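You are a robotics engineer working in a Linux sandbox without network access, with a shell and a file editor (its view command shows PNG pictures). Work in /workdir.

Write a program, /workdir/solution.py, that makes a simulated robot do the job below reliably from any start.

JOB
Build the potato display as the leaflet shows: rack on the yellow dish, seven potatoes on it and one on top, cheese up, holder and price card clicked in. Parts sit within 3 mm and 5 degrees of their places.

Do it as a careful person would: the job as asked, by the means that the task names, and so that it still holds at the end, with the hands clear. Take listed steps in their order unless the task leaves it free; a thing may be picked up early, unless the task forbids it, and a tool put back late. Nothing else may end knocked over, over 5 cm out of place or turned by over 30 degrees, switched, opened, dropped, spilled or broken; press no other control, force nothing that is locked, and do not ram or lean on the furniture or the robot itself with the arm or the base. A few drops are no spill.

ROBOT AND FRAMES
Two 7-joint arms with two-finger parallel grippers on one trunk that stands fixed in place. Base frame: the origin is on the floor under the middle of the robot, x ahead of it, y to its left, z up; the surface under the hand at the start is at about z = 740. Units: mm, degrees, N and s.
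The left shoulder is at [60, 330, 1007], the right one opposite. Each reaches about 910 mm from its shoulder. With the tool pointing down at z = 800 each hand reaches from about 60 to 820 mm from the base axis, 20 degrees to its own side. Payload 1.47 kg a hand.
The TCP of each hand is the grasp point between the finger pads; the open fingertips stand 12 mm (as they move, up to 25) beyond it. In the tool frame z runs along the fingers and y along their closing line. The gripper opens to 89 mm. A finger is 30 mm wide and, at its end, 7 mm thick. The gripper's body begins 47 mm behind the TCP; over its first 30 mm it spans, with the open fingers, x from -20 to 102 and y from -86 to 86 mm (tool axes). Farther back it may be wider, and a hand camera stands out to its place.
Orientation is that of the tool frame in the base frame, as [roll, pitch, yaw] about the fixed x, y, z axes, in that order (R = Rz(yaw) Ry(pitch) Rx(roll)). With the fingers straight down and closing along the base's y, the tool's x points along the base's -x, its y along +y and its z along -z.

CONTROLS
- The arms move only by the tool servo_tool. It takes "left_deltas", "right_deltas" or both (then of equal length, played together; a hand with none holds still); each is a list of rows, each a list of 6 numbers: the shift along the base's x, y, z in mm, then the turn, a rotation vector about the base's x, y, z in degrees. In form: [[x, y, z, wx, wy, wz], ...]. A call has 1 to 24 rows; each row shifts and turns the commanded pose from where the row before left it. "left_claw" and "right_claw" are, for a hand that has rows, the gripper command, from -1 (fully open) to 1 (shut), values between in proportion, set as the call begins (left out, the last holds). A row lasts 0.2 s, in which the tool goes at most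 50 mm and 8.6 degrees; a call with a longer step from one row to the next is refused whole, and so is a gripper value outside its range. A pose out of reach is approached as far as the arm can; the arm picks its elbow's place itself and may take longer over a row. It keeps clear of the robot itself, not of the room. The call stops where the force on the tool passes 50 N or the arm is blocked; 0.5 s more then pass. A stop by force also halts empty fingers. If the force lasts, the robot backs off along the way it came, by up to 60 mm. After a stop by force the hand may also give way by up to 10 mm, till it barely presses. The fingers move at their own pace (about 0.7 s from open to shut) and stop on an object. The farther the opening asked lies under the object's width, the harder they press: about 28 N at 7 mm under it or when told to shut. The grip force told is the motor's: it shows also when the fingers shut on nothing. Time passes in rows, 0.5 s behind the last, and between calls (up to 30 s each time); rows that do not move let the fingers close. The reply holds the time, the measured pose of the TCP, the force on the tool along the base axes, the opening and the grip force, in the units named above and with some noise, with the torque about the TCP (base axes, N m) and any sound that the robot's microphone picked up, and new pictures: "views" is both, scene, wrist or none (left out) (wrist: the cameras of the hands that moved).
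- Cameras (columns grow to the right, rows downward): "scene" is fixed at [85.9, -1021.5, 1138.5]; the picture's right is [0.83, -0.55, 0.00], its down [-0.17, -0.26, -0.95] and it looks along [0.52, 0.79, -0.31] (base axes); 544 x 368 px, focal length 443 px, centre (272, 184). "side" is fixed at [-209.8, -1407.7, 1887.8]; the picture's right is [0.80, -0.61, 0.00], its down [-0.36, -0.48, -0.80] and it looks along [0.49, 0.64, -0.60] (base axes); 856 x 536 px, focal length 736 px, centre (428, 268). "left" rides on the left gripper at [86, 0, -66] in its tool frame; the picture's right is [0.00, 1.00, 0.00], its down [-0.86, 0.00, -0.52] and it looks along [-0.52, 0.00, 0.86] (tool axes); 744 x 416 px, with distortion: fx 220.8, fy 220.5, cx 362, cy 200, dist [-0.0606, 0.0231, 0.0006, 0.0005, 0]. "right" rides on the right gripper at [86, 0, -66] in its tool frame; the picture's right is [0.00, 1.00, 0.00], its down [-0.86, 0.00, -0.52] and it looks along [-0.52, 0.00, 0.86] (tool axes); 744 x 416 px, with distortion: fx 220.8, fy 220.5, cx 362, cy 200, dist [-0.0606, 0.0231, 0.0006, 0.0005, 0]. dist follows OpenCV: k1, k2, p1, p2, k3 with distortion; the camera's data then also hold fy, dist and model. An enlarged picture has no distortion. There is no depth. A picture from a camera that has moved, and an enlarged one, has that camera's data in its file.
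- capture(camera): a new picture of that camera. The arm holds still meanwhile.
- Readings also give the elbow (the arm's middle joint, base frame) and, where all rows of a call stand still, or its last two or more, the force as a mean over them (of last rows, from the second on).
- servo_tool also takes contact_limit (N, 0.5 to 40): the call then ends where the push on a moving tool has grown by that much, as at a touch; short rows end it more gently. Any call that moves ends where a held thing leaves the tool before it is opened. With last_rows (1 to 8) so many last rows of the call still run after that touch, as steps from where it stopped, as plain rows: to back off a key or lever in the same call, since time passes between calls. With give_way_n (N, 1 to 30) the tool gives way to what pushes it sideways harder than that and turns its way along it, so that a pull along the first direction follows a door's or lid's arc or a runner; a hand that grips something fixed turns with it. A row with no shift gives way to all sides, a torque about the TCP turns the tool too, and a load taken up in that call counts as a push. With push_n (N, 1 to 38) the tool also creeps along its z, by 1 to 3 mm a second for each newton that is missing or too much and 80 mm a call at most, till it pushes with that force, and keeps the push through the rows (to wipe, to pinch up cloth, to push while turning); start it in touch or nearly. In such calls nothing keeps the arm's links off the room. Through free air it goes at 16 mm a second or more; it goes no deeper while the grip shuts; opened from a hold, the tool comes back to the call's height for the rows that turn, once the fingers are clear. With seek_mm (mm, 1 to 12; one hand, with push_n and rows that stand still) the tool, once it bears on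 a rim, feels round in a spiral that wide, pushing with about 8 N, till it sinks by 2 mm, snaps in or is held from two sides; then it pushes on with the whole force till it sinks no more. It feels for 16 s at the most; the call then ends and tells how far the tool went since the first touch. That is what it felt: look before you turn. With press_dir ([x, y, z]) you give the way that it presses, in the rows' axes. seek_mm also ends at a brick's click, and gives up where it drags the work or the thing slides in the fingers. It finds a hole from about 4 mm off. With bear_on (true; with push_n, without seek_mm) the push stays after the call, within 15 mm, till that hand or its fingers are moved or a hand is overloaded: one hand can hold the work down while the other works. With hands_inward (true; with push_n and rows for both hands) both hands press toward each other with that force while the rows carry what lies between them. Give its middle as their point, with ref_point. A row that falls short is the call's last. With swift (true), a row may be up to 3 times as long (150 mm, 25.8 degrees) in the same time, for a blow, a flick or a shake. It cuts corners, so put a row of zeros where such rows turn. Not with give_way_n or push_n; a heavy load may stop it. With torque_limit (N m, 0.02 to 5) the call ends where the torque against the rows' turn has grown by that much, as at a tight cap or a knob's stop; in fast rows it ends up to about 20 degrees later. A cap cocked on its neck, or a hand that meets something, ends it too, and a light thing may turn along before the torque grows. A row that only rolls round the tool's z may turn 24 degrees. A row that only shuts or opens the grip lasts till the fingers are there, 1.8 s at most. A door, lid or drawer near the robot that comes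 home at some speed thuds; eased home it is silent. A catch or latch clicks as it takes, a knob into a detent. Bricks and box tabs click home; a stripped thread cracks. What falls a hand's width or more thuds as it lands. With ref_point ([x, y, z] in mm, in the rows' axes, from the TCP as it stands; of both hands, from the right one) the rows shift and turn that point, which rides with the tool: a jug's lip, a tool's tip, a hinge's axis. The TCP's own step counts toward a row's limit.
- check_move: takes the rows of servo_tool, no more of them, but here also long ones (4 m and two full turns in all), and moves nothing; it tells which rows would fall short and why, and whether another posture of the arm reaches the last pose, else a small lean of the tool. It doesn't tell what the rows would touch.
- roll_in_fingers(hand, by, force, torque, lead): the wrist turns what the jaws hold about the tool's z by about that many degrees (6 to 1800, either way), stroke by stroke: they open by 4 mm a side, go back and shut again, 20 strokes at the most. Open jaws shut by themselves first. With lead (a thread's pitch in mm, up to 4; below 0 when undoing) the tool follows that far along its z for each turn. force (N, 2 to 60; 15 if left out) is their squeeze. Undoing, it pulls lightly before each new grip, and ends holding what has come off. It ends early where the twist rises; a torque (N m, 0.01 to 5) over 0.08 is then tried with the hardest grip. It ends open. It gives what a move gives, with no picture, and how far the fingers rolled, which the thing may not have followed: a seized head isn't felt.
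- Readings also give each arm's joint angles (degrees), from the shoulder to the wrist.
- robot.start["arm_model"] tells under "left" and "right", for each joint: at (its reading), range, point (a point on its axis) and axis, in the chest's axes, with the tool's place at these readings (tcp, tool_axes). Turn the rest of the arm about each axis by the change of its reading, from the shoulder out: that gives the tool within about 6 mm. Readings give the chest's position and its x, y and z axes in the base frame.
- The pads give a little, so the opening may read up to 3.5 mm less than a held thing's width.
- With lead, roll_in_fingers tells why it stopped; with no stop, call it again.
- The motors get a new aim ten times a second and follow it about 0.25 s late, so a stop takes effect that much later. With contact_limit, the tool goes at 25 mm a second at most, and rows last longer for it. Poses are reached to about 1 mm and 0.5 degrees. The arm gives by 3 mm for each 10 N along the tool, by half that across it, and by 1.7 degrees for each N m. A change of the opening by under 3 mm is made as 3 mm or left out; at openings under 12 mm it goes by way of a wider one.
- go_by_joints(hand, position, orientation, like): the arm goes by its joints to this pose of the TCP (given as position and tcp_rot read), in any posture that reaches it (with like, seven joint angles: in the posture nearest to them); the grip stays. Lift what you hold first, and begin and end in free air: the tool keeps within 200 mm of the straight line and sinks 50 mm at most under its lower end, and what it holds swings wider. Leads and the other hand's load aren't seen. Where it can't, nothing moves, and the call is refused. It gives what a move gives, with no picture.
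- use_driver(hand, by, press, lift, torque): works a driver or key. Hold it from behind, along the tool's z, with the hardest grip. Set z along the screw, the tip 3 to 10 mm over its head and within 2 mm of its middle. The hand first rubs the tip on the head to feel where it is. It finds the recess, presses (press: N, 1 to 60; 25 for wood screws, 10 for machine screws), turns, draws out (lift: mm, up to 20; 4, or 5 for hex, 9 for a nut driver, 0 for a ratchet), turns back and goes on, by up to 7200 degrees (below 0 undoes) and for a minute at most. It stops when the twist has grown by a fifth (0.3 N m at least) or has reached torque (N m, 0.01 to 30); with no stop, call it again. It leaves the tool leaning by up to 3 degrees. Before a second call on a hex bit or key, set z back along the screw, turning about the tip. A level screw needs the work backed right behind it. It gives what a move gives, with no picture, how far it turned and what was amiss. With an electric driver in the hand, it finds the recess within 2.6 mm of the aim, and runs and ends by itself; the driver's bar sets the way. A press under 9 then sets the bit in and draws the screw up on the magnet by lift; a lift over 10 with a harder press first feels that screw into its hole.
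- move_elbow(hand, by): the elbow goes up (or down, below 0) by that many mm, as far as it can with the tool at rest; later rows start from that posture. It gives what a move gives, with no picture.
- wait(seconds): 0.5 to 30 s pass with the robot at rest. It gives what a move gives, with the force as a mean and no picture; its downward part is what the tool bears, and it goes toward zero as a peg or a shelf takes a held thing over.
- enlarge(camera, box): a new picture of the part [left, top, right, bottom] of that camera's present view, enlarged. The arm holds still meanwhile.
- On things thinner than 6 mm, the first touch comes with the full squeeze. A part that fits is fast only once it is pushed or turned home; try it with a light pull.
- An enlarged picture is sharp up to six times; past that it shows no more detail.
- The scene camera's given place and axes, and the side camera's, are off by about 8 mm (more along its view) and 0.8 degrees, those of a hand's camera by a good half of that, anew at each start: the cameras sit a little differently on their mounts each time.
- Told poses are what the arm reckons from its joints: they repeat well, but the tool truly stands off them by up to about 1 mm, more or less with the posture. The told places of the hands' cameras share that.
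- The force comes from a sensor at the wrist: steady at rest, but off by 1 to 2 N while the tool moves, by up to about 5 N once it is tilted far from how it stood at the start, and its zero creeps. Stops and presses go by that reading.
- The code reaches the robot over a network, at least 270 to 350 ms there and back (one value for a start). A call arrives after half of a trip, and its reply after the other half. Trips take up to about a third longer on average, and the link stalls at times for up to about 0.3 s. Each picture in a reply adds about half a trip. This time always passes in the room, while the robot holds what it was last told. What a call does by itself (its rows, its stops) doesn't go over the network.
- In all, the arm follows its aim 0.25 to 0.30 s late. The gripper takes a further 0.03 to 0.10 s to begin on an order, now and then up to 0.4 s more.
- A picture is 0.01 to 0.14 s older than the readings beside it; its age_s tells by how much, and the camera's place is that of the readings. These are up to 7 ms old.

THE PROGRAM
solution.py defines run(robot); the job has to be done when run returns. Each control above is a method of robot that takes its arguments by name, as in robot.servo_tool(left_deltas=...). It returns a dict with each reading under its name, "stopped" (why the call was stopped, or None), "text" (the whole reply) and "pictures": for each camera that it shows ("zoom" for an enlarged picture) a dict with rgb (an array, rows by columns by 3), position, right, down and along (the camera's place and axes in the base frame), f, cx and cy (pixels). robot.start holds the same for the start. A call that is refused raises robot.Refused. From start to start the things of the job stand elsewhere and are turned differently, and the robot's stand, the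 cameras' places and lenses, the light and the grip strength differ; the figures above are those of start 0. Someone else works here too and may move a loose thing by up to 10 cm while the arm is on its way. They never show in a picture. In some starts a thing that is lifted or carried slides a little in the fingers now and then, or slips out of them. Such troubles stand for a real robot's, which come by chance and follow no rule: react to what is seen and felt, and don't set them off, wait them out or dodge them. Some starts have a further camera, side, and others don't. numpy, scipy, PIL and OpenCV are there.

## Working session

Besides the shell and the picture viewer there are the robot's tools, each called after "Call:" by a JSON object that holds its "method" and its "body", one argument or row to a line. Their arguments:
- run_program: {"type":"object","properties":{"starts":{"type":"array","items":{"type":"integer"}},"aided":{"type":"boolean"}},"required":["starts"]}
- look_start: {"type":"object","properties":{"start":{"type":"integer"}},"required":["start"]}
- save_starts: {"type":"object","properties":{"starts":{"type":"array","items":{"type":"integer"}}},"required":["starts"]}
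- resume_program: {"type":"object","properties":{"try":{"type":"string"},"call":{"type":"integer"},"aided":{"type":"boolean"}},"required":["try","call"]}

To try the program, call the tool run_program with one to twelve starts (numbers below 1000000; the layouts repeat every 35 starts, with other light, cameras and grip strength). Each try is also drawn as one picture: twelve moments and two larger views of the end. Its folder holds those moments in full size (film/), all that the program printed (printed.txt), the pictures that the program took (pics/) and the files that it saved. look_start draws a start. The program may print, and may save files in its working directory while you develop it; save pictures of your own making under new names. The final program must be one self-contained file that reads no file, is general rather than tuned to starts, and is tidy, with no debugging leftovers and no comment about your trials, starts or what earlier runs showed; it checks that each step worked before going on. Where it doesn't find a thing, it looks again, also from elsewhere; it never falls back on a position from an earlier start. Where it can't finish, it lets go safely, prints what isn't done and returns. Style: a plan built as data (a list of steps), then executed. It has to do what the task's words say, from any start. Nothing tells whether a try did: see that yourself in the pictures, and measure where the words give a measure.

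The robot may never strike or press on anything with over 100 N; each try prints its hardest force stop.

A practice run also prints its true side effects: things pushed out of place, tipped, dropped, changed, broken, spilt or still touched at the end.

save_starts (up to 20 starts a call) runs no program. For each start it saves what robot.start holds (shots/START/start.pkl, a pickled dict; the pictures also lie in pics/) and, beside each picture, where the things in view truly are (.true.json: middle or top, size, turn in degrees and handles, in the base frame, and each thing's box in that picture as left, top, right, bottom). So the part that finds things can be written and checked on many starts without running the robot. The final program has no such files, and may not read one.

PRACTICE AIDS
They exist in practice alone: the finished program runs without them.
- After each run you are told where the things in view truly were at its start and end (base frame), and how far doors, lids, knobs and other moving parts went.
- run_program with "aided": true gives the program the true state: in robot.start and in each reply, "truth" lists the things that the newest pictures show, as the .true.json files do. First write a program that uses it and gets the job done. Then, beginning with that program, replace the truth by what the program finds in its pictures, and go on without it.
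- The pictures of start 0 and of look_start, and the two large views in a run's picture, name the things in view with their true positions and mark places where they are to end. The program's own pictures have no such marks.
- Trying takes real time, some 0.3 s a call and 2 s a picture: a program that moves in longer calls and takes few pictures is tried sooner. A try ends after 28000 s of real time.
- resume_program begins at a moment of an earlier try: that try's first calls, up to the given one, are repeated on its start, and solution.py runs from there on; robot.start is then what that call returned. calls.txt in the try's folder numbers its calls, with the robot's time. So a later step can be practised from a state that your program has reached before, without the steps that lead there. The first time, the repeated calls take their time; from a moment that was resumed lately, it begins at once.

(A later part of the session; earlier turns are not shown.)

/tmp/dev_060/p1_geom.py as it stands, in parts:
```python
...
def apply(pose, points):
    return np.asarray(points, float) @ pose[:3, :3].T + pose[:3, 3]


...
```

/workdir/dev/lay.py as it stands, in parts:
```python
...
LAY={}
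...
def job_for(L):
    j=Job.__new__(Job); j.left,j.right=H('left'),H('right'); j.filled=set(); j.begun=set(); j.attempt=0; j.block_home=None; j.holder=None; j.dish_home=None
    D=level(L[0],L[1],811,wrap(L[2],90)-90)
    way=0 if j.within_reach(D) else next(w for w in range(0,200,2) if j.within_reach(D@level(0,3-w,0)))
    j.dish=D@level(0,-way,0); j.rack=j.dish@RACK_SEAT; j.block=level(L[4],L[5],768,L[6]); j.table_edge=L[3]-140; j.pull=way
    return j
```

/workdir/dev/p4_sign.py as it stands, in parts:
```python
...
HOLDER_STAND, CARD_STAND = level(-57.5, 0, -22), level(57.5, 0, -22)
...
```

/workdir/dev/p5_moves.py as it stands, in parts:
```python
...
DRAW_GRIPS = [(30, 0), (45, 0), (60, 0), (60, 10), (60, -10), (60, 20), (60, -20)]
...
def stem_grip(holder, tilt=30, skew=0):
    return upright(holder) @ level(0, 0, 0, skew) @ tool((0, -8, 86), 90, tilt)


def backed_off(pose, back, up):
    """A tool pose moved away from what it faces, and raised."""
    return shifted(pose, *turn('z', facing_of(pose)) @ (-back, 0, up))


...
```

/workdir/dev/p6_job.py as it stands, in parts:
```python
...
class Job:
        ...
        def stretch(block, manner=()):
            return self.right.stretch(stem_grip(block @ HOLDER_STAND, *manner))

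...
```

```bash
cd /workdir/runs; sed -n '/ACT holder clicked/,$p' 063_start24/log.txt | cut -c1-280 | head -60; echo ------; sed -n '/ACT holder clicked/,$p' 063_start69/log.txt | cut -c1-280 | head -80
```

```text
ACT holder clicked in #740 1128s R [-16, 6, 30, 112, -17, 35, 25] [139, -325, 1294]
    129_finddish_rz see_dish (520.9 -178.9 810.6 yaw -86.8 tilt 0.0) 0.81 T(522 -179 776 yaw 93 tilt 0)
    129_finddish_rz see_rack (520.1 -178.1 814.2 yaw -86.6 tilt 0.6) 0.64 T(521 -178 820 yaw -87 tilt 0)
    130_findblock_rz see_block (806.5 -238.6 768.0 yaw -107.2 tilt 0.0) 0.87 T(806 -238 754 yaw -107 tilt 0)
    130_findblock_rz see_outline None 0.14 
    132_findfallen_rz see_lying_holder (861.6 -295.9 743.2 yaw -43.9 tilt 6.2) 0.98 T(821 -336 743 yaw -45 tilt 89)
  TROUBLE #752 ['x', 'setholder', 'pickupholder'] the holder has fallen out of reach
ACT holder clicked in #760 1156s R [-14, 24, 19, 97, -17, 31, 14] [223, -353, 1255]
    133_finddish_rz see_dish (521.0 -178.9 810.6 yaw -86.9 tilt 0.0) 0.82 T(522 -179 776 yaw 93 tilt 0)
    133_finddish_rz see_rack (520.2 -178.1 814.1 yaw -86.6 tilt 0.6) 0.65 T(521 -178 820 yaw -87 tilt 0)
    134_findblock_rz see_block (806.6 -238.4 768.0 yaw -107.2 tilt 0.0) 0.85 T(806 -238 754 yaw -107 tilt 0)
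    134_findblock_rz see_outline None 0.09 
    135_findfallen_rz see_lying_holder (861.7 -295.8 743.2 yaw -43.9 tilt 6.0) 0.98 T(821 -336 743 yaw -45 tilt 89)
  TROUBLE #769 ['x', 'setholder', 'pickupholder'] the holder has fallen out of reach
ACT holder clicked in #777 1180s R [-17, 24, 23, 98, -20, 31, 16] [224, -358, 1254]
    136_finddish_rz see_dish (521.1 -178.6 810.7 yaw -86.9 tilt 0.0) 0.81 T(522 -179 776 yaw 93 tilt 0)
    136_finddish_rz see_rack (520.4 -177.8 814.3 yaw -86.6 tilt 0.6) 0.63 T(521 -178 820 yaw -87 tilt 0)
    137_findblock_rz see_block (806.8 -238.3 768.0 yaw -107.2 tilt 0.0) 0.85 T(806 -238 754 yaw -107 tilt 0)
    137_findblock_rz see_outline None 0.11 
    138_findfallen_rz see_lying_holder (861.9 -295.9 743.2 yaw -43.9 tilt 6.1) 0.98 T(821 -336 743 yaw -45 tilt 89)
  TROUBLE #786 ['x', 'setholder', 'pickupholder'] the holder has fallen out of reach
ACT holder clicked in #794 1200s R [-18, 25, 25, 98, -21, 31, 17] [225, -362, 1253]
    139_finddish_rz see_dish (521.3 -178.8 810.6 yaw -86.9 tilt 0.0) 0.82 T(522 -179 776 yaw 93 tilt 0)
    139_finddish_rz see_rack (520.5 -178.0 814.2 yaw -86.6 tilt 0.6) 0.63 T(521 -178 820 yaw -87 tilt 0)
    140_findblock_rz see_block (806.8 -238.2 768.0 yaw -107.2 tilt 0.0) 0.83 T(806 -238 754 yaw -107 tilt 0)
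    140_findblock_rz see_outline None 0.13 
    141_findfallen_rz see_lying_holder (862.0 -295.6 743.4 yaw -43.9 tilt 6.1) 0.98 T(821 -336 743 yaw -45 tilt 89)
  TROUBLE #803 ['x', 'setholder', 'pickupholder'] the holder has fallen out of reach
ACT holder clicked in #811 1221s R [-20, 25, 26, 97, -23, 32, 18] [226, -365, 1252]
    142_finddish_rz see_dish (521.2 -179.0 810.4 yaw -86.9 tilt 0.0) 0.82 T(522 -179 776 yaw 93 tilt 0)
    142_finddish_rz see_rack (520.4 -178.2 813.9 yaw -86.6 tilt 0.5) 0.65 T(521 -178 820 yaw -87 tilt 0)
    143_findblock_rz see_block (806.7 -238.5 768.0 yaw -107.2 tilt 0.0) 0.85 T(806 -238 754 yaw -107 tilt 0)
    143_findblock_rz see_outline None 0.07 
    144_findfallen_rz see_lying_holder (861.6 -296.0 743.5 yaw -43.9 tilt 6.2) 0.98 T(821 -336 743 yaw -45 tilt 89)
  TROUBLE #820 ['x', 'setholder', 'pickupholder'] the holder has fallen out of reach
ACT holder clicked in #828 1242s R [-21, 25, 28, 97, -24, 32, 19] [225, -368, 1252]
    145_finddish_rz see_dish (521.3 -179.0 810.6 yaw -86.8 tilt 0.0) 0.81 T(522 -179 776 yaw 93 tilt 0)
    145_finddish_rz see_rack (520.5 -178.2 814.2 yaw -86.6 tilt 0.5) 0.63 T(521 -178 820 yaw -87 tilt 0)
    146_findblock_rz see_block (807.1 -238.4 768.0 yaw -107.2 tilt 0.0) 0.84 T(806 -238 754 yaw -107 tilt 0)
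    146_findblock_rz see_outline None 0.14 
    147_findfallen_rz see_lying_holder (861.9 -296.0 743.4 yaw -43.9 tilt 6.2) 0.96 T(821 -336 743 yaw -45 tilt 89)
  TROUBLE #837 ['x', 'setholder', 'pickupholder'] the holder has fallen out of reach
    148_findblock_rz see_block (806.8 -238.3 768.0 yaw -107.2 tilt 0.0) 0.85 T(806 -238 754 yaw -107 tilt 0)
ACT block back in its place #856 1274s R [-20, 6, 35, 112, -18, 35, 26] [141, -328, 1293]
    149_findblock_rz see_block (884.9 -283.4 768.0 yaw -114.8 tilt 0.0) 0.89 T(884 -283 754 yaw -115 tilt 0)
DONE block back in its place #865 1294s
DONE dish back in its place #865 1294s
ACT hands clear #865 1294s R [-18, 21, 32, 95, -24, 39, 24] [206, -350, 1265]
DONE hands clear #874 1306s
real 579 s
------
ACT holder clicked in #809 1274s R [22, 4, -25, 114, 5, 32, -5] [131, -324, 1296]
    147_finddish_rz see_dish (614.9 -238.0 810.6 yaw -89.0 tilt 0.0) 0.87 T(616 -238 776 yaw -89 tilt 0)
    147_finddish_rz see_rack (614.2 -238.3 814.3 yaw -89.0 tilt 0.4) 0.76 T(614 -239 820 yaw -89 tilt 0)
    148_findblock_rz see_block (802.5 -411.0 768.0 yaw -121.6 tilt 0.0) 0.82 T(802 -411 754 yaw -121 tilt 0)
    148_findblock_rz see_outline None 0.19 
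    150_findfallen_rz see_lying_holder (807.2 -409.8 773.2 yaw -69.0 tilt 8.3) 1.00 T(753 -431 769 yaw -69 tilt 86)
    ! #823 takelyingholder 1296s r [796.9, -386.8, 796.6] [-0.5, 1.1, 2.0] 32.4 [18, 70, -41, 49, 21, 61, 63] stopped in row 4 (right hand): the force on the tool passed its limit at 50 N (the readings are from after the stop); the commanded pose is now the measured one
  TROUBLE #823 ['x', 'setholder', 'pickupholder', 'takelyingholder'] the right hand was stopped
ACT holder clicked in #831 1308s R [22, 56, -43, 53, 17, 72, 62] [318, -264, 1140]
    151_finddish_rz see_dish (614.6 -238.0 810.9 yaw -89.0 tilt 0.0) 0.90 T(616 -238 776 yaw -89 tilt 0)
    151_finddish_rz see_rack (614.0 -238.3 814.6 yaw -89.0 tilt 0.4) 0.73 T(614 -239 820 yaw -89 tilt 0)
    152_findblock_rz see_block (802.2 -410.6 768.0 yaw -121.5 tilt 0.0) 0.84 T(802 -411 754 yaw -121 tilt 0)
    152_findblock_rz see_outline None 0.18 
    153_findfallen_rz see_lying_holder (806.9 -409.6 772.9 yaw -68.9 tilt 8.5) 1.00 T(753 -431 769 yaw -69 tilt 86)
  TROUBLE #845 ['x', 'setholder', 'pickupholder', 'takelyingholder'] the right hand has met something
    ! #846 recover 1330s l [399.0, 399.7, 1079.4] [-0.5, -0.4, -0.3] 88.8 [-11, -34, -1, 132, 1, 73, -13] stopped in row 1 (right hand): the held thing left the tool; the commanded pose is now the measured one
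ACT holder clicked in #853 1340s R [24, 59, -50, 50, 24, 73, 60] [322, -260, 1129]
    154_finddish_rz see_dish (614.8 -237.7 810.7 yaw -89.0 tilt 0.0) 0.90 T(616 -238 776 yaw -89 tilt 0)
    154_finddish_rz see_rack (614.1 -237.9 814.3 yaw -89.0 tilt 0.5) 0.77 T(614 -239 820 yaw -89 tilt 0)
    155_findblock_rz see_block (802.9 -411.3 768.0 yaw -121.9 tilt 0.0) 0.83 T(803 -412 754 yaw -122 tilt 0)
    155_findblock_rz see_outline None 0.07 
    156_findfallen_rz see_lying_holder (808.4 -409.8 772.6 yaw -70.0 tilt 8.6) 1.00 T(754 -430 769 yaw -70 tilt 86)
    ! #880 pickupholder 1383s r [584.8, -561.7, 769.2] [-0.5, 0.4, -0.7] 15.9 [32, 46, -46, 124, 39, 2, 23] stopped in row 12 (right hand): the force on the tool changed by as much as was asked; the commanded pose now lies on the row's line, as far along as the tool got
    joints #885 1396s right [-14, -25, 0, 126, 3, 70, -15] [439.3, -419.9, 1079.6] None
    157_findfallen_rz see_lying_holder (600.6 -589.8 743.2 yaw -60.0 tilt 1.5) 1.00 T(551 -619 743 yaw -60 tilt 89)
    159_lineupholder_rz see_outline (691.0 -286.3 873.5 yaw -89.2 tilt 0.4) 0.98 
    in hand holder [0.9, 0.9, 0.6, -0.2, -0.1, -0.1]
    160_lineupholder_rw see_rack (615.1 -237.1 814.3 yaw -89.2 tilt 0.5) 0.75 T(614 -239 820 yaw -89 tilt 0)
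    160_lineupholder_rw see_outline (722.1 -236.0 843.7 yaw -89.2 tilt 0.2) 0.96 
    ! #924 clickin 1456s r [695.8, -236.9, 919.9] [-0.3, -0.2, 7.7] 12.0 [-27, 40, 55, 121, 45, -47, -55] heard: snap
    161_finddish_rz see_dish (615.3 -238.0 810.9 yaw -89.0 tilt 0.0) 0.87 T(616 -238 776 yaw -89 tilt 0)
    161_finddish_rz see_rack (614.7 -238.3 814.7 yaw -89.0 tilt 0.6) 0.77 T(614 -239 820 yaw -89 tilt 0)
    ! #932 holdersits 1470s r [439.0, -419.3, 1080.8] [-0.3, -0.1, -1.2] 88.8 [-82, 31, 99, 94, 146, -82, -162] WRIST
    joints #933 1475s right [-14, -25, 0, 125, 3, 70, -16] [439.2, -419.7, 1080.1] None
    162_holdersits_rz see_outline (721.4 -236.1 815.4 yaw -89.2 tilt 0.0) 1.00 
    OFF holdersits [-0.2, -0.8, 0.7, 0.0, 0.0, -0.2] True
DONE holder clicked in #936 1478s
ACT price card clicked in #936 1478s R [-4, 10, 15, 103, -8, 48, 15] [162, -324, 1286]
    163_findblock_rz see_block (803.1 -411.5 768.0 yaw -121.9 tilt 0.0) 0.91 T(803 -412 754 yaw -122 tilt 0)
    163_findblock_rz see_outline (770.9 -462.4 746.0 yaw -121.9 tilt 0.0) 1.00 
    164_takecard_rw see_outline (803.4 -409.9 768.0 yaw -121.9 tilt 0.0) 0.60 
    165_lineupcard_lz see_outline (721.4 -237.2 815.1 yaw -89.2 tilt 0.0) 0.92 
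    165_lineupcard_lz see_outline (721.8 -237.1 964.9 yaw -89.5 tilt 0.1) 1.00 
    in hand card [-0.7, 0.0, 0.4, -0.0, 0.1, -0.0]
    ! #967 clickin 1531s r [721.8, -237.1, 1007.5] [1.0, -0.4, 6.0] 2.1 [-25, 49, 31, 59, 32, 82, -100] heard: snap
    166_cardsits_lz see_outline (721.4 -236.9 815.6 yaw -89.2 tilt 0.0) 0.97 
    166_cardsits_lz see_outline (721.4 -236.9 934.5 yaw -89.2 tilt 0.0) 1.00 
    OFF cardsits [0.1, 0.0, -0.1, -0.0, 0.1, 0.0] True
DONE price card clicked in #972 1537s
    167_findblock_rz see_block (802.2 -412.6 768.0 yaw -121.8 tilt 0.0) 0.91 T(803 -412 754 yaw -122 tilt 0)
ACT block back in its place #978 1552s R [-21, 3, 19, 113, 0, 34, -2] [126, -337, 1297]
    168_findblock_rz see_block (899.1 -349.3 768.0 yaw -125.6 tilt 0.0) 0.91 T(900 -349 754 yaw -126 tilt 0)
DONE block back in its place #991 1580s
DONE dish back in its place #991 1580s
ACT hands clear #991 1580s R [8, 24, -6, 85, 1, 42, 3] [224, -311, 1254]
DONE hands clear #1001 1594s
real 712 s
```

View /workdir/runs/063_start24/film.png

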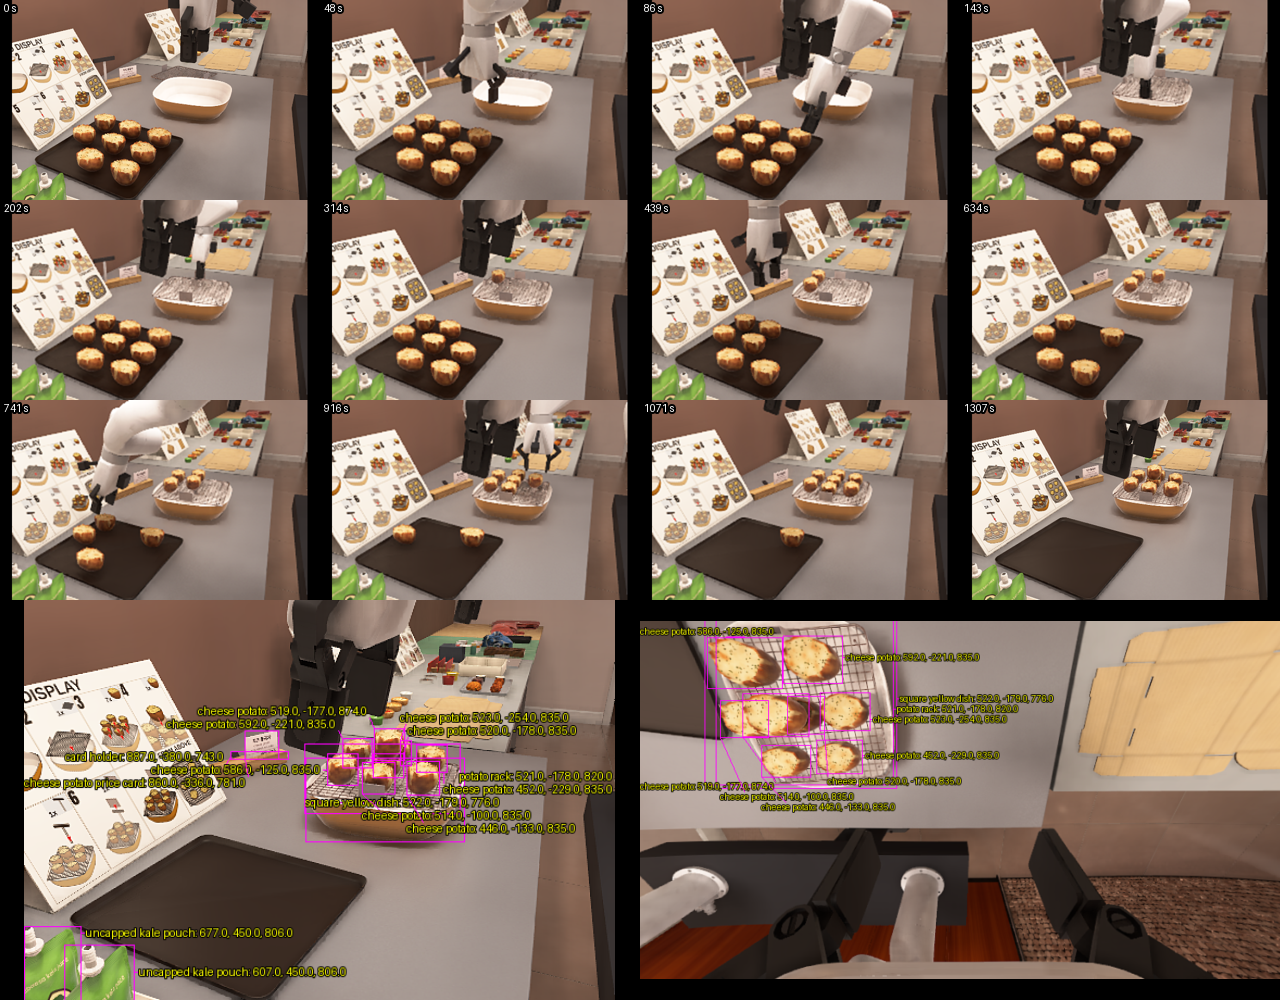

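```bash
cd /workdir/runs; for s in 24 69 34; do echo == $s; grep -n -E " (drawblock|takeholder|leaveholder|findblock) " 063_start$s/trace.txt | head -24 | cut -c1-220; done; ls 063_start24 | sed -n 55,70p
```

```text
== 24
114:142 214 findblock r 6 [551.5, -380.0, 1122.5] [-179.6, -26.0, -0.2] F [-0.1, 0.2, 0.5] w 88.9 [-41, -19, 29, 117, 18, 55, -19] None
115:143 215 findblock r 1 [551.4, -379.7, 1122.1] [-179.7, -26.0, -0.3] F [-0.3, 0.3, 0.5] w 88.9 [-42, -19, 29, 117, 18, 55, -18] None
116:145 218 findblock r 7 [747.7, -223.6, 1027.9] [-179.9, -29.9, -0.2] F [-0.3, -0.2, 1.2] w 88.9 [-20, 27, 38, 87, -32, 44, 28] None
117:146 219 findblock r 1 [747.1, -223.3, 1026.5] [-179.9, -30.0, -0.1] F [-0.2, 0.0, 0.4] w 88.9 [-20, 27, 38, 88, -32, 44, 28] None
118:148 225 takeholder r 6 [892.3, -226.9, 934.9] [-179.6, -59.9, -10.9] F [-0.6, 0.6, 0.8] w 44.1 [6, 54, 2, 63, -76, 16, 83] None
119:149 227 takeholder r 4 [892.2, -226.7, 843.7] [-179.7, -60.0, -10.8] F [-0.6, 0.3, 0.7] w 44.1 [8, 64, -4, 58, -88, 13, 100] None
120:150 228 takeholder r 1 [892.2, -226.8, 843.9] [-179.7, -60.0, -10.9] F [-0.7, 0.3, 0.9] w 44.1 [8, 64, -4, 58, -88, 13, 100] None
121:152 231 takeholder r 7 [923.8, -233.5, 831.3] [-179.6, -59.9, -10.9] F [-1.0, 0.7, 1.1] w 44.1 [4, 76, 4, 41, -77, 16, 82] None
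122:153 232 takeholder r 2 [923.8, -233.5, 832.2] [-179.8, -60.0, -10.7] F [-0.6, 0.3, 1.2] w 11.9 [4, 75, 3, 41, -77, 16, 82] None
123:154 238 drawblock r 14 [814.4, -182.5, 832.3] [179.9, -60.4, 0.6] F [-0.3, 0.4, 0.9] w 11.9 [12, 50, -3, 77, -135, 10, 142] None
124:155 240 drawblock r 2 [814.5, -182.9, 832.2] [-179.2, -60.2, -0.2] F [-0.7, 0.2, 0.8] w 35.7 [11, 51, -3, 77, -135, 10, 142] None
125:156 241 drawblock r 4 [786.4, -182.5, 845.8] [-179.2, -60.2, -0.2] F [-0.4, 0.5, 0.8] w 35.7 [13, 44, -3, 86, -140, 12, 147] None
126:157 243 drawblock r 4 [786.7, -182.7, 935.0] [-179.2, -60.2, -0.1] F [-0.7, 0.3, 1.1] w 35.7 [20, 36, -16, 86, -121, 2, 132] None
127:158 245 drawblock r 2 [786.8, -183.1, 935.1] [-179.2, -60.2, -0.2] F [-0.7, 0.2, 1.0] w 88.5 [20, 36, -16, 86, -121, 2, 132] None
128:159 249 findblock r 12 [442.2, -419.2, 1080.0] [-179.6, -10.0, 0.1] F [-0.4, 0.1, 0.2] w 88.5 [-17, -25, 2, 125, 4, 70, -16] None
129:160 252 findblock r 8 [650.3, -196.8, 1027.3] [-179.9, -30.3, 0.3] F [-0.5, 0.2, 0.4] w 88.5 [-8, 6, 22, 112, -16, 34, 25] None
130:161 254 findblock r 1 [650.8, -195.3, 1027.4] [-179.9, -30.3, 0.2] F [-0.4, 0.1, 0.5] w 88.5 [-7, 6, 22, 112, -16, 34, 25] None
609:738 1127 findblock r 4 [649.5, -203.1, 1026.3] [-179.8, -29.6, 0.0] F [-0.3, -0.2, 0.4] w 62.3 [-16, 6, 30, 112, -17, 35, 25] None
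610:739 1128 findblock r 1 [649.6, -203.3, 1026.8] [-179.8, -29.8, -0.1] F [-0.3, 0.1, 0.5] w 62.3 [-16, 6, 30, 112, -17, 35, 25] None
613:744 1135 findblock r 4 [649.7, -202.8, 1026.2] [-179.7, -29.8, -0.4] F [-0.7, -0.1, 0.6] w 62.3 [-14, 6, 29, 112, -17, 35, 26] None
614:745 1136 findblock r 1 [649.8, -203.0, 1026.5] [-179.8, -29.9, -0.4] F [-0.7, 0.1, 0.6] w 62.3 [-14, 6, 29, 112, -17, 34, 26] None
629:764 1164 findblock r 4 [649.9, -203.7, 1025.7] [179.9, -29.9, -0.1] F [-0.3, 0.3, 0.2] w 88.9 [-9, 6, 23, 112, -16, 34, 25] None
630:765 1165 findblock r 1 [650.0, -203.8, 1026.2] [-180.0, -30.1, -0.1] F [-0.4, 0.3, 0.5] w 88.9 [-9, 5, 23, 112, -16, 34, 25] None
643:781 1186 findblock r 4 [650.4, -203.1, 1027.3] [-179.8, -30.0, -0.2] F [-0.7, 0.3, 0.7] w 88.9 [-13, 6, 27, 112, -16, 35, 25] None
== 69
86:110 165 findblock r 5 [550.9, -379.9, 1121.9] [180.0, -26.0, -0.1] F [-0.4, 0.5, -0.5] w 88.8 [-34, -18, 23, 118, 14, 54, -16] None
87:111 166 findblock r 1 [551.0, -379.5, 1122.0] [180.0, -26.0, -0.1] F [-0.1, 0.6, -0.4] w 88.8 [-34, -18, 23, 118, 14, 54, -16] None
88:113 170 findblock r 7 [770.1, -285.3, 1027.9] [-179.8, -29.7, -0.2] F [-0.2, 0.4, -0.6] w 88.8 [-18, 28, 28, 83, -22, 43, 17] None
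89:114 172 findblock r 1 [769.5, -284.0, 1026.6] [-179.8, -29.7, -0.2] F [-0.1, 0.4, -0.6] w 88.8 [-18, 28, 28, 84, -22, 43, 17] None
90:116 178 takeholder r 5 [909.0, -296.4, 936.0] [-179.6, -59.7, -7.0] F [-0.2, 1.2, -1.4] w 44.4 [5, 57, -10, 63, -46, 2, 56] None
91:117 181 takeholder r 4 [909.1, -295.0, 844.7] [-179.6, -59.7, -7.0] F [-0.1, 0.5, -0.5] w 44.4 [11, 69, -24, 58, -44, -6, 68] None
92:118 182 takeholder r 1 [909.0, -295.3, 844.3] [-179.7, -59.7, -7.0] F [-0.1, 0.5, -0.5] w 44.4 [11, 69, -24, 59, -44, -6, 68] None
101:128 196 findblock r 5 [775.5, -298.9, 1026.0] [179.8, -30.2, 0.2] F [-0.1, 0.7, -0.4] w 88.8 [-20, 30, 30, 83, -24, 42, 16] None
102:129 198 findblock r 1 [775.5, -298.8, 1026.1] [179.8, -30.2, 0.2] F [-0.1, 0.6, -0.5] w 88.8 [-20, 30, 30, 83, -24, 42, 16] None
103:131 204 takeholder r 5 [913.5, -297.2, 935.3] [179.8, -60.1, -6.6] F [-0.6, 0.7, -0.6] w 43.5 [4, 58, -9, 61, -47, 2, 57] None
104:132 206 takeholder r 4 [913.8, -299.1, 843.3] [179.9, -60.1, -6.7] F [-0.1, 0.4, -0.6] w 43.5 [8, 70, -21, 55, -50, -5, 71] None
105:133 207 takeholder r 1 [913.8, -298.8, 843.7] [179.9, -60.1, -6.6] F [-0.3, 0.5, -0.6] w 43.5 [8, 70, -21, 55, -50, -5, 71] None
106:135 211 takeholder r 7 [945.2, -300.8, 832.5] [-180.0, -60.2, -6.8] F [-0.4, 0.4, 0.0] w 43.5 [1, 85, -2, 30, -42, 8, 47] None
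107:136 212 takeholder r 2 [945.1, -300.6, 832.2] [179.9, -60.1, -6.7] F [-0.3, 0.3, -0.3] w 12.0 [1, 85, -2, 30, -42, 8, 47] None
108:137 219 drawblock r 18 [826.5, -360.8, 832.0] [179.6, -60.4, -14.0] F [0.2, 0.7, -0.6] w 12.0 [35, 72, -64, 88, -38, -28, 94] None
109:138 220 drawblock r 2 [826.6, -360.0, 832.2] [179.7, -60.1, -14.2] F [-0.3, 0.6, -0.2] w 35.7 [35, 73, -66, 87, -42, -28, 99] None
110:139 222 drawblock r 4 [799.7, -353.1, 845.4] [179.6, -60.1, -14.1] F [-0.2, 0.2, -0.5] w 35.7 [41, 72, -69, 96, -40, -31, 97] None
111:140 224 drawblock r 4 [799.1, -352.3, 934.6] [179.7, -60.1, -14.1] F [-0.4, 0.1, -0.8] w 35.7 [39, 52, -63, 96, -56, -22, 96] None
112:141 225 drawblock r 2 [799.1, -352.6, 934.9] [179.7, -60.1, -14.2] F [-0.2, 0.4, -0.8] w 88.5 [39, 52, -63, 96, -57, -22, 96] None
113:142 228 findblock r 6 [657.1, -339.2, 1026.3] [-180.0, -30.3, -0.1] F [-0.8, 0.4, -0.2] w 88.5 [-34, 4, 34, 115, -4, 31, 2] None
114:143 229 findblock r 1 [657.6, -339.3, 1025.9] [-180.0, -30.2, -0.1] F [-0.4, 0.1, -0.4] w 88.5 [-34, 4, 34, 115, -4, 31, 2] None
658:807 1273 findblock r 4 [657.9, -346.6, 1027.4] [-180.0, -29.9, 0.0] F [0.4, 0.2, -0.4] w 62.4 [22, 4, -25, 114, 5, 32, -5] None
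659:808 1274 findblock r 1 [658.1, -347.9, 1027.5] [179.9, -30.0, 0.0] F [0.1, 0.4, -0.8] w 62.4 [22, 4, -25, 114, 5, 32, -5] None
662:813 1281 findblock r 4 [658.2, -347.7, 1027.3] [-179.9, -29.9, -0.1] F [0.5, 0.1, -0.6] w 62.4 [21, 4, -23, 114, 5, 32, -5] None
== 34
88:114 176 findblock r 5 [551.5, -379.2, 1120.9] [-179.9, -26.3, -0.2] F [-0.1, 0.2, 0.4] w 88.4 [-11, -17, 3, 118, 5, 52, -9] None
89:115 178 findblock r 1 [551.5, -379.3, 1121.0] [-179.9, -26.3, -0.2] F [0.0, 0.1, 0.4] w 88.4 [-11, -17, 3, 118, 5, 52, -9] None
90:117 182 findblock r 7 [770.3, -288.7, 1027.7] [180.0, -30.2, -0.2] F [0.1, 0.3, 0.4] w 88.4 [-2, 26, 8, 85, -8, 40, 9] None
91:118 184 findblock r 1 [770.7, -287.9, 1026.5] [180.0, -30.2, -0.2] F [0.0, 0.7, 0.5] w 88.4 [-2, 26, 8, 85, -8, 40, 9] None
92:120 190 takeholder r 5 [909.9, -296.4, 935.8] [-179.6, -60.3, -7.1] F [-0.4, 0.9, 1.9] w 44.5 [12, 58, -19, 67, -17, -3, 35] None
93:121 192 takeholder r 4 [910.2, -296.8, 842.6] [-179.6, -60.3, -7.1] F [-0.3, 0.9, 2.0] w 44.5 [15, 70, -25, 63, -12, -9, 39] None
94:122 194 takeholder r 1 [910.1, -296.7, 843.5] [-179.6, -60.3, -7.1] F [-0.1, 0.9, 1.9] w 44.5 [15, 70, -25, 63, -12, -9, 39] None
95:124 197 takeholder r 7 [941.7, -300.1, 831.6] [-179.6, -60.3, -7.1] F [-0.7, 0.4, 2.0] w 44.5 [8, 82, -19, 40, -12, 1, 34] None
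96:125 198 takeholder r 2 [941.6, -300.3, 831.4] [-179.6, -60.3, -7.1] F [-0.5, 0.7, 2.1] w 12.0 [8, 82, -19, 40, -12, 1, 34] None
97:126 204 drawblock r 18 [823.1, -359.3, 831.8] [-179.7, -60.4, -15.0] F [-0.4, -0.2, 2.2] w 12.0 [29, 62, -43, 95, -8, -24, 49] None
98:127 206 drawblock r 2 [822.9, -359.1, 831.3] [-179.8, -60.2, -15.0] F [-0.5, 0.8, 2.1] w 35.6 [29, 62, -43, 95, -8, -23, 49] None
99:128 208 drawblock r 4 [795.5, -351.9, 844.7] [-179.8, -60.2, -15.0] F [-0.1, 1.0, 1.8] w 35.6 [34, 57, -45, 103, -7, -26, 48] None
100:129 210 drawblock r 4 [796.3, -351.1, 934.4] [-179.8, -60.2, -15.0] F [-0.6, 0.8, 2.4] w 35.6 [34, 44, -45, 105, -13, -18, 44] None
101:130 212 drawblock r 2 [796.3, -351.1, 934.2] [-179.8, -60.2, -15.0] F [-0.5, 1.0, 2.5] w 88.9 [34, 44, -45, 105, -13, -18, 44] None
102:131 215 findblock r 6 [661.2, -340.0, 1026.2] [-179.7, -30.3, -0.2] F [-0.3, 0.5, 0.6] w 88.9 [-9, 4, 8, 114, 0, 31, -1] None
103:132 216 findblock r 1 [660.1, -339.4, 1025.7] [-179.7, -30.2, -0.2] F [-0.4, 0.3, 0.9] w 88.9 [-9, 4, 8, 115, 0, 31, -1] None
499:614 942 findblock r 4 [659.9, -344.6, 1027.3] [179.7, -29.9, 0.2] F [0.4, 0.4, 0.3] w 88.9 [-11, 4, 10, 114, 0, 32, -2] None
500:615 944 findblock r 1 [659.9, -344.7, 1027.2] [179.7, -29.9, 0.2] F [0.5, 0.6, 0.1] w 88.9 [-11, 4, 10, 114, 0, 32, -2] None
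503:620 950 findblock r 4 [659.4, -345.6, 1027.4] [180.0, -29.8, 0.0] F [0.1, 0.8, 0.4] w 88.9 [-11, 4, 9, 114, 0, 32, -2] None
504:621 951 findblock r 1 [659.5, -345.8, 1027.0] [179.9, -29.8, 0.0] F [0.1, 0.5, 0.3] w 88.9 [-11, 4, 9, 114, 0, 32, -2] None
505:623 954 takeholder r 5 [802.5, -342.2, 936.5] [179.9, -30.3, -32.9] F [0.4, 0.5, 0.4] w 44.5 [5, 40, -4, 75, -22, 42, 50] None
506:624 957 takeholder r 4 [802.4, -341.8, 844.4] [179.9, -30.2, -32.8] F [0.1, 0.6, 0.2] w 44.5 [6, 47, -6, 79, -25, 32, 54] None
507:625 958 takeholder r 1 [802.5, -341.8, 844.6] [179.9, -30.2, -32.8] F [0.1, 0.8, 0.3] w 44.5 [6, 47, -6, 79, -25, 32, 54] None
508:627 961 takeholder r 7 [828.7, -359.5, 832.0] [179.9, -30.2, -32.9] F [0.1, 0.7, 0.6] w 44.5 [4, 54, -5, 69, -23, 34, 51] None
028_finddish_rz.json
028_finddish_rz.png
029_findblock_rw.json
029_findblock_rw.png
030_findblock_rz.json
030_findblock_rz.png
031_takeholder_rw.json
031_takeholder_rw.png
032_findblock_rz.json
032_findblock_rz.png
033_fetchpotato_lw.json
033_fetchpotato_lw.png
034_fetchpotato_lz.json
034_fetchpotato_lz.png
035_takepotato_rz.json
035_takepotato_rz.png
```

```bash
cd /workdir/dev; cat > /tmp/v.py <<'E'
import sys,cv2,numpy as np
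ims=[cv2.imread(f) for f in sys.argv[2:]]
ims=[cv2.resize(i,(int(i.shape[1]*400/i.shape[0]),400)) for i in ims]
rows=[];k=int(sys.argv[1])
for a in range(0,len(ims),k): rows.append(np.hstack(ims[a:a+k]))
w=max(r.shape[1] for r in rows)
cv2.imwrite('/tmp/v.png',np.vstack([np.pad(r,((0,0),(0,w-r.shape[1]),(0,0))) for r in rows]))
E
cd ../runs; python3 /tmp/v.py 2 063_start24/031_*.png 063_start24/032_*.png 063_start69/029_*.png 063_start69/030_*.png 063_start34/*takeholder*.png $(ls 063_start34/*findblock*.png | sed -n 3p)
```

```text
(no output)
```

View /tmp/v.png

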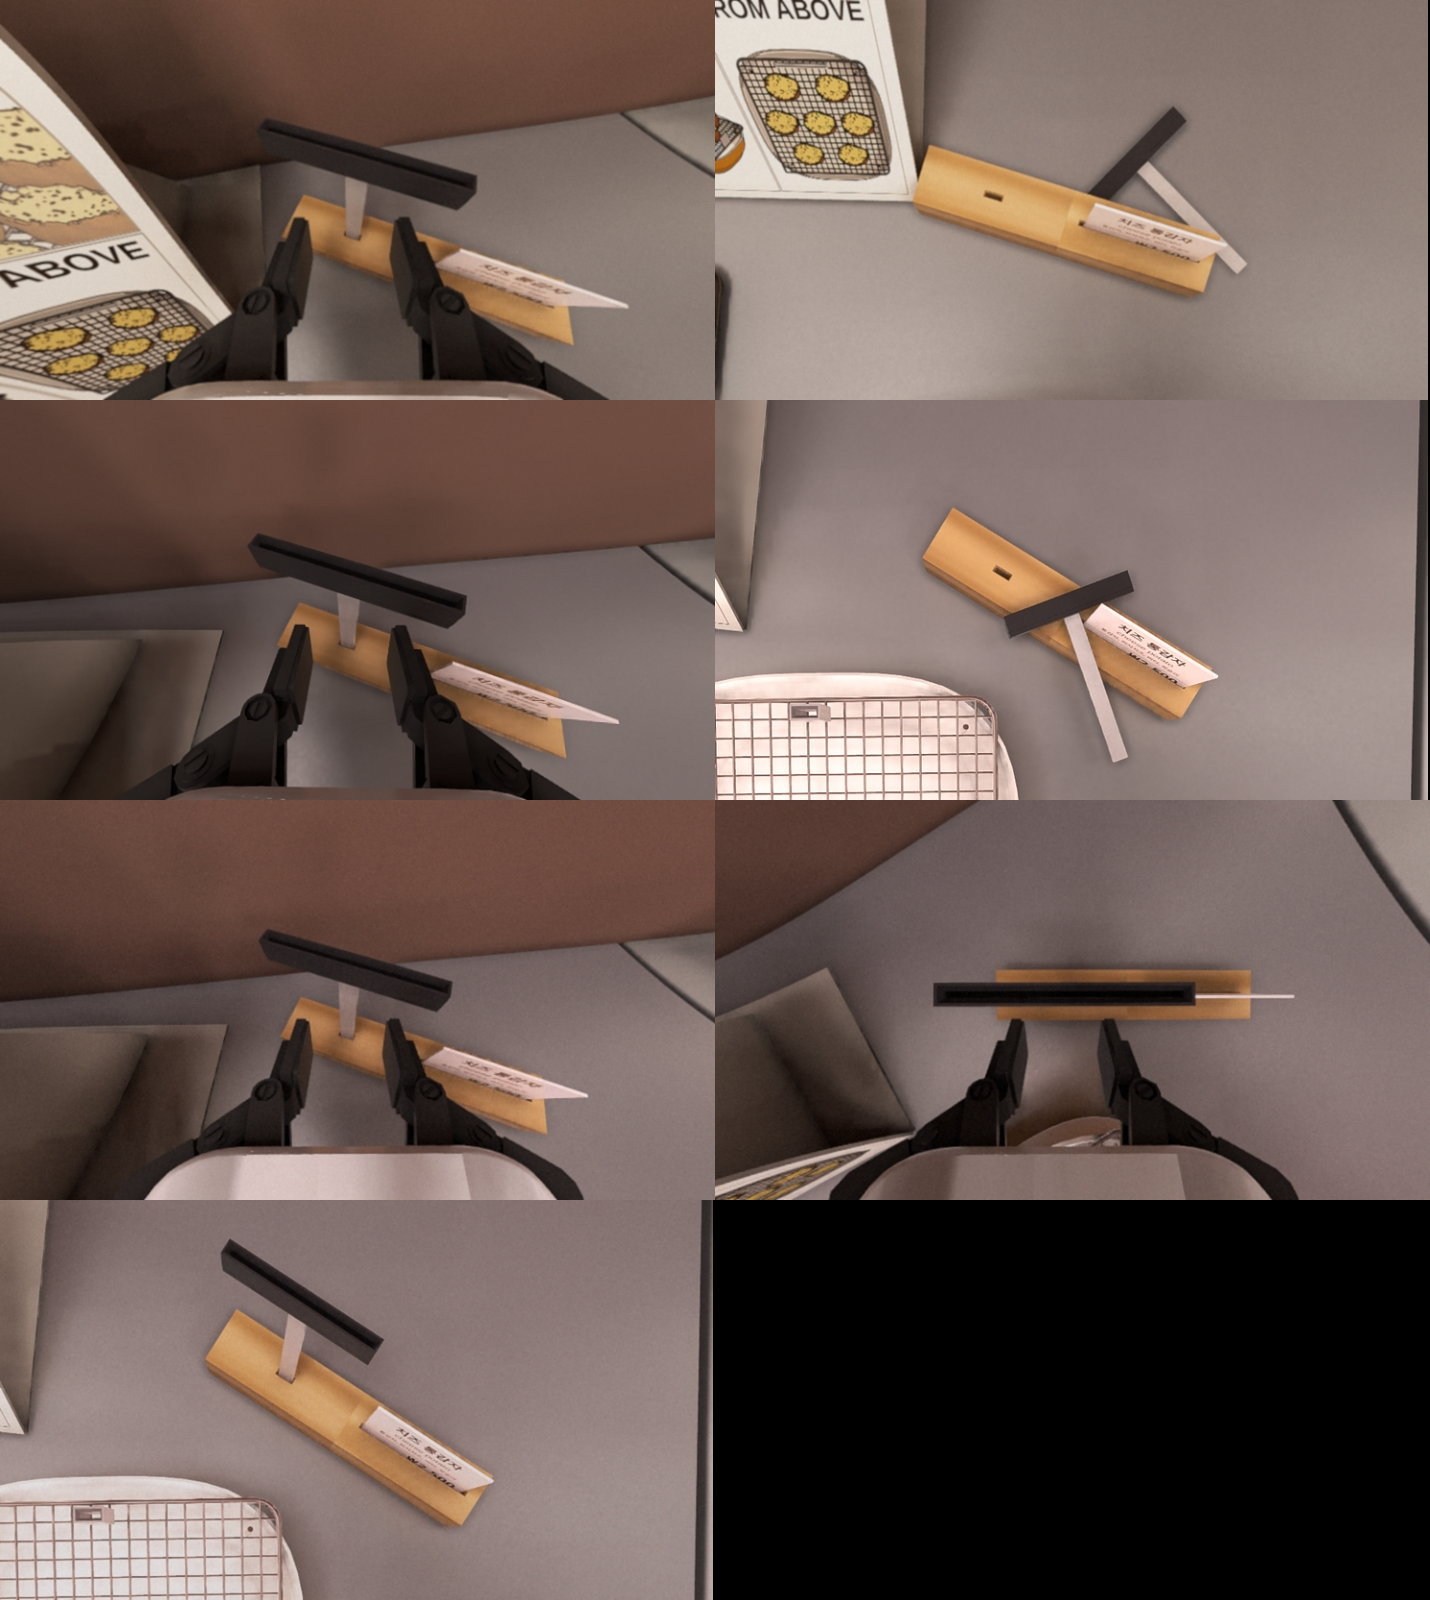

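```bash
cd /workdir/dev; cat > /tmp/c1.py <<'E'
from lay import *
for s in (24,34,15,7,20,31):
    j=job_for(LAY[s]); print(s,[(m,round(j.right.stretch(stem_grip(j.block@HOLDER_STAND,*m)))) for m in DRAW_GRIPS])
# clearance of the finger tips to the bar (seen from above) while the hand goes up or down
for tilt,skew in ((30,0),(45,0),(60,0),(60,10),(60,20)):
  out=[]
  for back,width in ((32,44),(28,36),(45,44),(45,36)):
    P=backed_off(stem_grip(np.eye(4),tilt,skew),back,12)
    tips=apply(P,[(x,s*(width/2+o),22) for x in (-15,15) for s in (-1,1) for o in (0,7)])
    out.append(round(-4.5-tips[:,1].max(),1))
  print(tilt,skew,out)
E
./py /tmp/c1.py; cd ../runs; for d in */; do s=${d##*start}; s=${s%/}; case $s in ''|*[!0-9]*) continue;; esac; if [ $((s%35)) = 24 ] || [ $((s%35)) = 34 ]; then echo $d; grep -h "see_block" $d/log.txt 2>/dev/null | head -3 | cut -c1-140; tail -1 $d/printed.txt; fi; done
```

```text
24 [((30, 0), 705), ((45, 0), 674), ((60, 0), 656), ((60, 10), 640), ((60, -10), 679), ((60, 20), 631), ((60, -20), 709)]
34 [((30, 0), 710), ((45, 0), 676), ((60, 0), 656), ((60, 10), 646), ((60, -10), 674), ((60, 20), 643), ((60, -20), 698)]
15 [((30, 0), 678), ((45, 0), 642), ((60, 0), 624), ((60, 10), 618), ((60, -10), 636), ((60, 20), 617), ((60, -20), 656)]
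7 [((30, 0), 666), ((45, 0), 634), ((60, 0), 615), ((60, 10), 602), ((60, -10), 637), ((60, 20), 595), ((60, -20), 664)]
20 [((30, 0), 659), ((45, 0), 625), ((60, 0), 606), ((60, 10), 598), ((60, -10), 622), ((60, 20), 595), ((60, -20), 645)]
31 [((30, 0), 655), ((45, 0), 619), ((60, 0), 603), ((60, 10), 602), ((60, -10), 607), ((60, 20), 603), ((60, -20), 618)]
30 0 [np.float64(11.5), np.float64(7.5), np.float64(24.5), np.float64(24.5)]
45 0 [np.float64(9.3), np.float64(5.3), np.float64(22.3), np.float64(22.3)]
60 0 [np.float64(8.9), np.float64(4.9), np.float64(21.9), np.float64(21.9)]
60 10 [np.float64(3.7), np.float64(0.5), np.float64(16.5), np.float64(17.2)]
60 20 [np.float64(-1.8), np.float64(-4.2), np.float64(10.4), np.float64(11.8)]
050_start24/
Not done: block back in its place
051_start24/
    026_findblock_rz see_block (903.1 -285.1 768.0 yaw -120.8 tilt 0.0) 0.72 T(903 -285 754 yaw -121 tilt 0)
    028_findblock_rz see_block (805.8 -242.6 768.0 yaw -105.4 tilt 0.0) 0.86 T(806 -242 754 yaw -105 tilt 0)
    118_findblock_rz see_block (805.9 -242.6 768.0 yaw -105.4 tilt 0.0) 0.86 T(806 -242 754 yaw -105 tilt 0)
Not done: block back in its place
052_start24/
    001_findblock_rz see_block (805.3 -243.6 768.0 yaw -105.1 tilt 0.0) 0.90 T(806 -242 754 yaw -105 tilt 0)
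    002_findblock_rz see_block (892.9 -283.5 768.0 yaw -96.8 tilt 0.0) 0.84 T(893 -283 754 yaw -97 tilt 0)
    003_findblock_rz see_block (899.3 -306.9 768.0 yaw -95.8 tilt 0.0) 0.78 T(899 -307 754 yaw -96 tilt 0)
The potato display is built.
053_start59/
    030_findblock_rz see_block (904.3 -284.5 768.0 yaw -120.8 tilt 0.0) 0.85 T(903 -285 754 yaw -121 tilt 0)
    032_findblock_rz see_block (806.9 -238.2 768.0 yaw -107.1 tilt 0.0) 0.83 T(806 -237 754 yaw -107 tilt 0)
    139_findblock_rz see_block (806.8 -238.1 768.0 yaw -107.1 tilt 0.0) 0.89 T(806 -237 754 yaw -107 tilt 0)
Not done: block back in its place
053_start94/
    026_findblock_rz see_block (901.8 -285.9 768.0 yaw -120.8 tilt 0.0) 0.96 T(903 -285 754 yaw -121 tilt 0)
    028_findblock_rz see_block (805.5 -239.9 768.0 yaw -107.2 tilt 0.0) 0.93 T(807 -238 754 yaw -107 tilt 0)
    118_findblock_rz see_block (805.5 -239.5 768.0 yaw -107.2 tilt 0.0) 0.93 T(807 -238 754 yaw -107 tilt 0)
The potato display is built.
054_start59/
    001_findblock_rz see_block (807.9 -237.4 768.0 yaw -107.0 tilt 0.0) 0.91 T(807 -236 754 yaw -107 tilt 0)
    002_findblock_rz see_block (885.1 -279.1 768.0 yaw -110.0 tilt 0.0) 0.72 T(884 -280 754 yaw -110 tilt 0)
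The potato display is built.
059_start269/
    030_findblock_rz see_block (903.6 -285.3 768.0 yaw -120.9 tilt 0.0) 0.71 T(903 -285 754 yaw -121 tilt 0)
    032_findblock_rz see_block (807.3 -240.7 768.0 yaw -106.1 tilt 0.0) 0.89 T(807 -240 754 yaw -106 tilt 0)
    161_findblock_rz see_block (806.9 -240.4 768.0 yaw -106.2 tilt 0.0) 0.88 T(807 -240 754 yaw -106 tilt 0)
The potato display is built.
061_start304/
    034_findblock_rz see_block (903.4 -286.0 768.0 yaw -120.8 tilt 0.0) 0.88 T(903 -285 754 yaw -121 tilt 0)
    036_findblock_rz see_block (807.0 -238.5 768.0 yaw -107.0 tilt 0.0) 0.90 T(807 -237 754 yaw -107 tilt 0)
    141_findblock_rz see_block (807.3 -238.2 768.0 yaw -107.0 tilt 0.0) 0.91 T(807 -237 754 yaw -107 tilt 0)
The potato display is built.
062_start34/
Not done: block within reach; back right potato on the rack; back left potato on the rack; right potato on the rack; middle potato on the rack; left potato on the rack; front right potato on the rack; front left potato on the rack; back right potato still in place; back left potato still in place; right potato still in place; middle potato still in place; left potato still in place; front right potato still in place; potato on top; block still within reach; holder clicked in; price card clicked in
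063_start24/
    030_findblock_rz see_block (903.4 -285.1 768.0 yaw -120.9 tilt 0.0) 0.74 T(903 -285 754 yaw -121 tilt 0)
    032_findblock_rz see_block (806.7 -238.5 768.0 yaw -107.2 tilt 0.0) 0.86 T(806 -238 754 yaw -107 tilt 0)
    128_findblock_rz see_block (806.7 -238.6 768.0 yaw -107.2 tilt 0.0) 0.85 T(806 -238 754 yaw -107 tilt 0)
Not done: holder clicked in; price card clicked in
063_start34/
    028_findblock_rz see_block (925.8 -352.5 768.0 yaw -116.8 tilt 0.0) 0.89 T(925 -352 754 yaw -117 tilt 0)
    030_findblock_rz see_block (801.9 -409.5 768.0 yaw -122.8 tilt 0.0) 0.90 T(801 -409 754 yaw -123 tilt 0)
    114_findblock_rz see_block (801.7 -409.9 768.0 yaw -122.8 tilt 0.0) 0.90 T(801 -409 754 yaw -123 tilt 0)
The potato display is built.
063_start69/
    026_findblock_rz see_block (924.9 -352.2 768.0 yaw -116.8 tilt 0.0) 0.88 T(925 -353 754 yaw -117 tilt 0)
    028_findblock_rz see_block (924.4 -352.8 768.0 yaw -116.8 tilt 0.0) 0.86 T(925 -353 754 yaw -117 tilt 0)
    030_findblock_rz see_block (802.7 -411.0 768.0 yaw -121.6 tilt 0.0) 0.82 T(802 -411 754 yaw -121 tilt 0)
The potato display is built.
```

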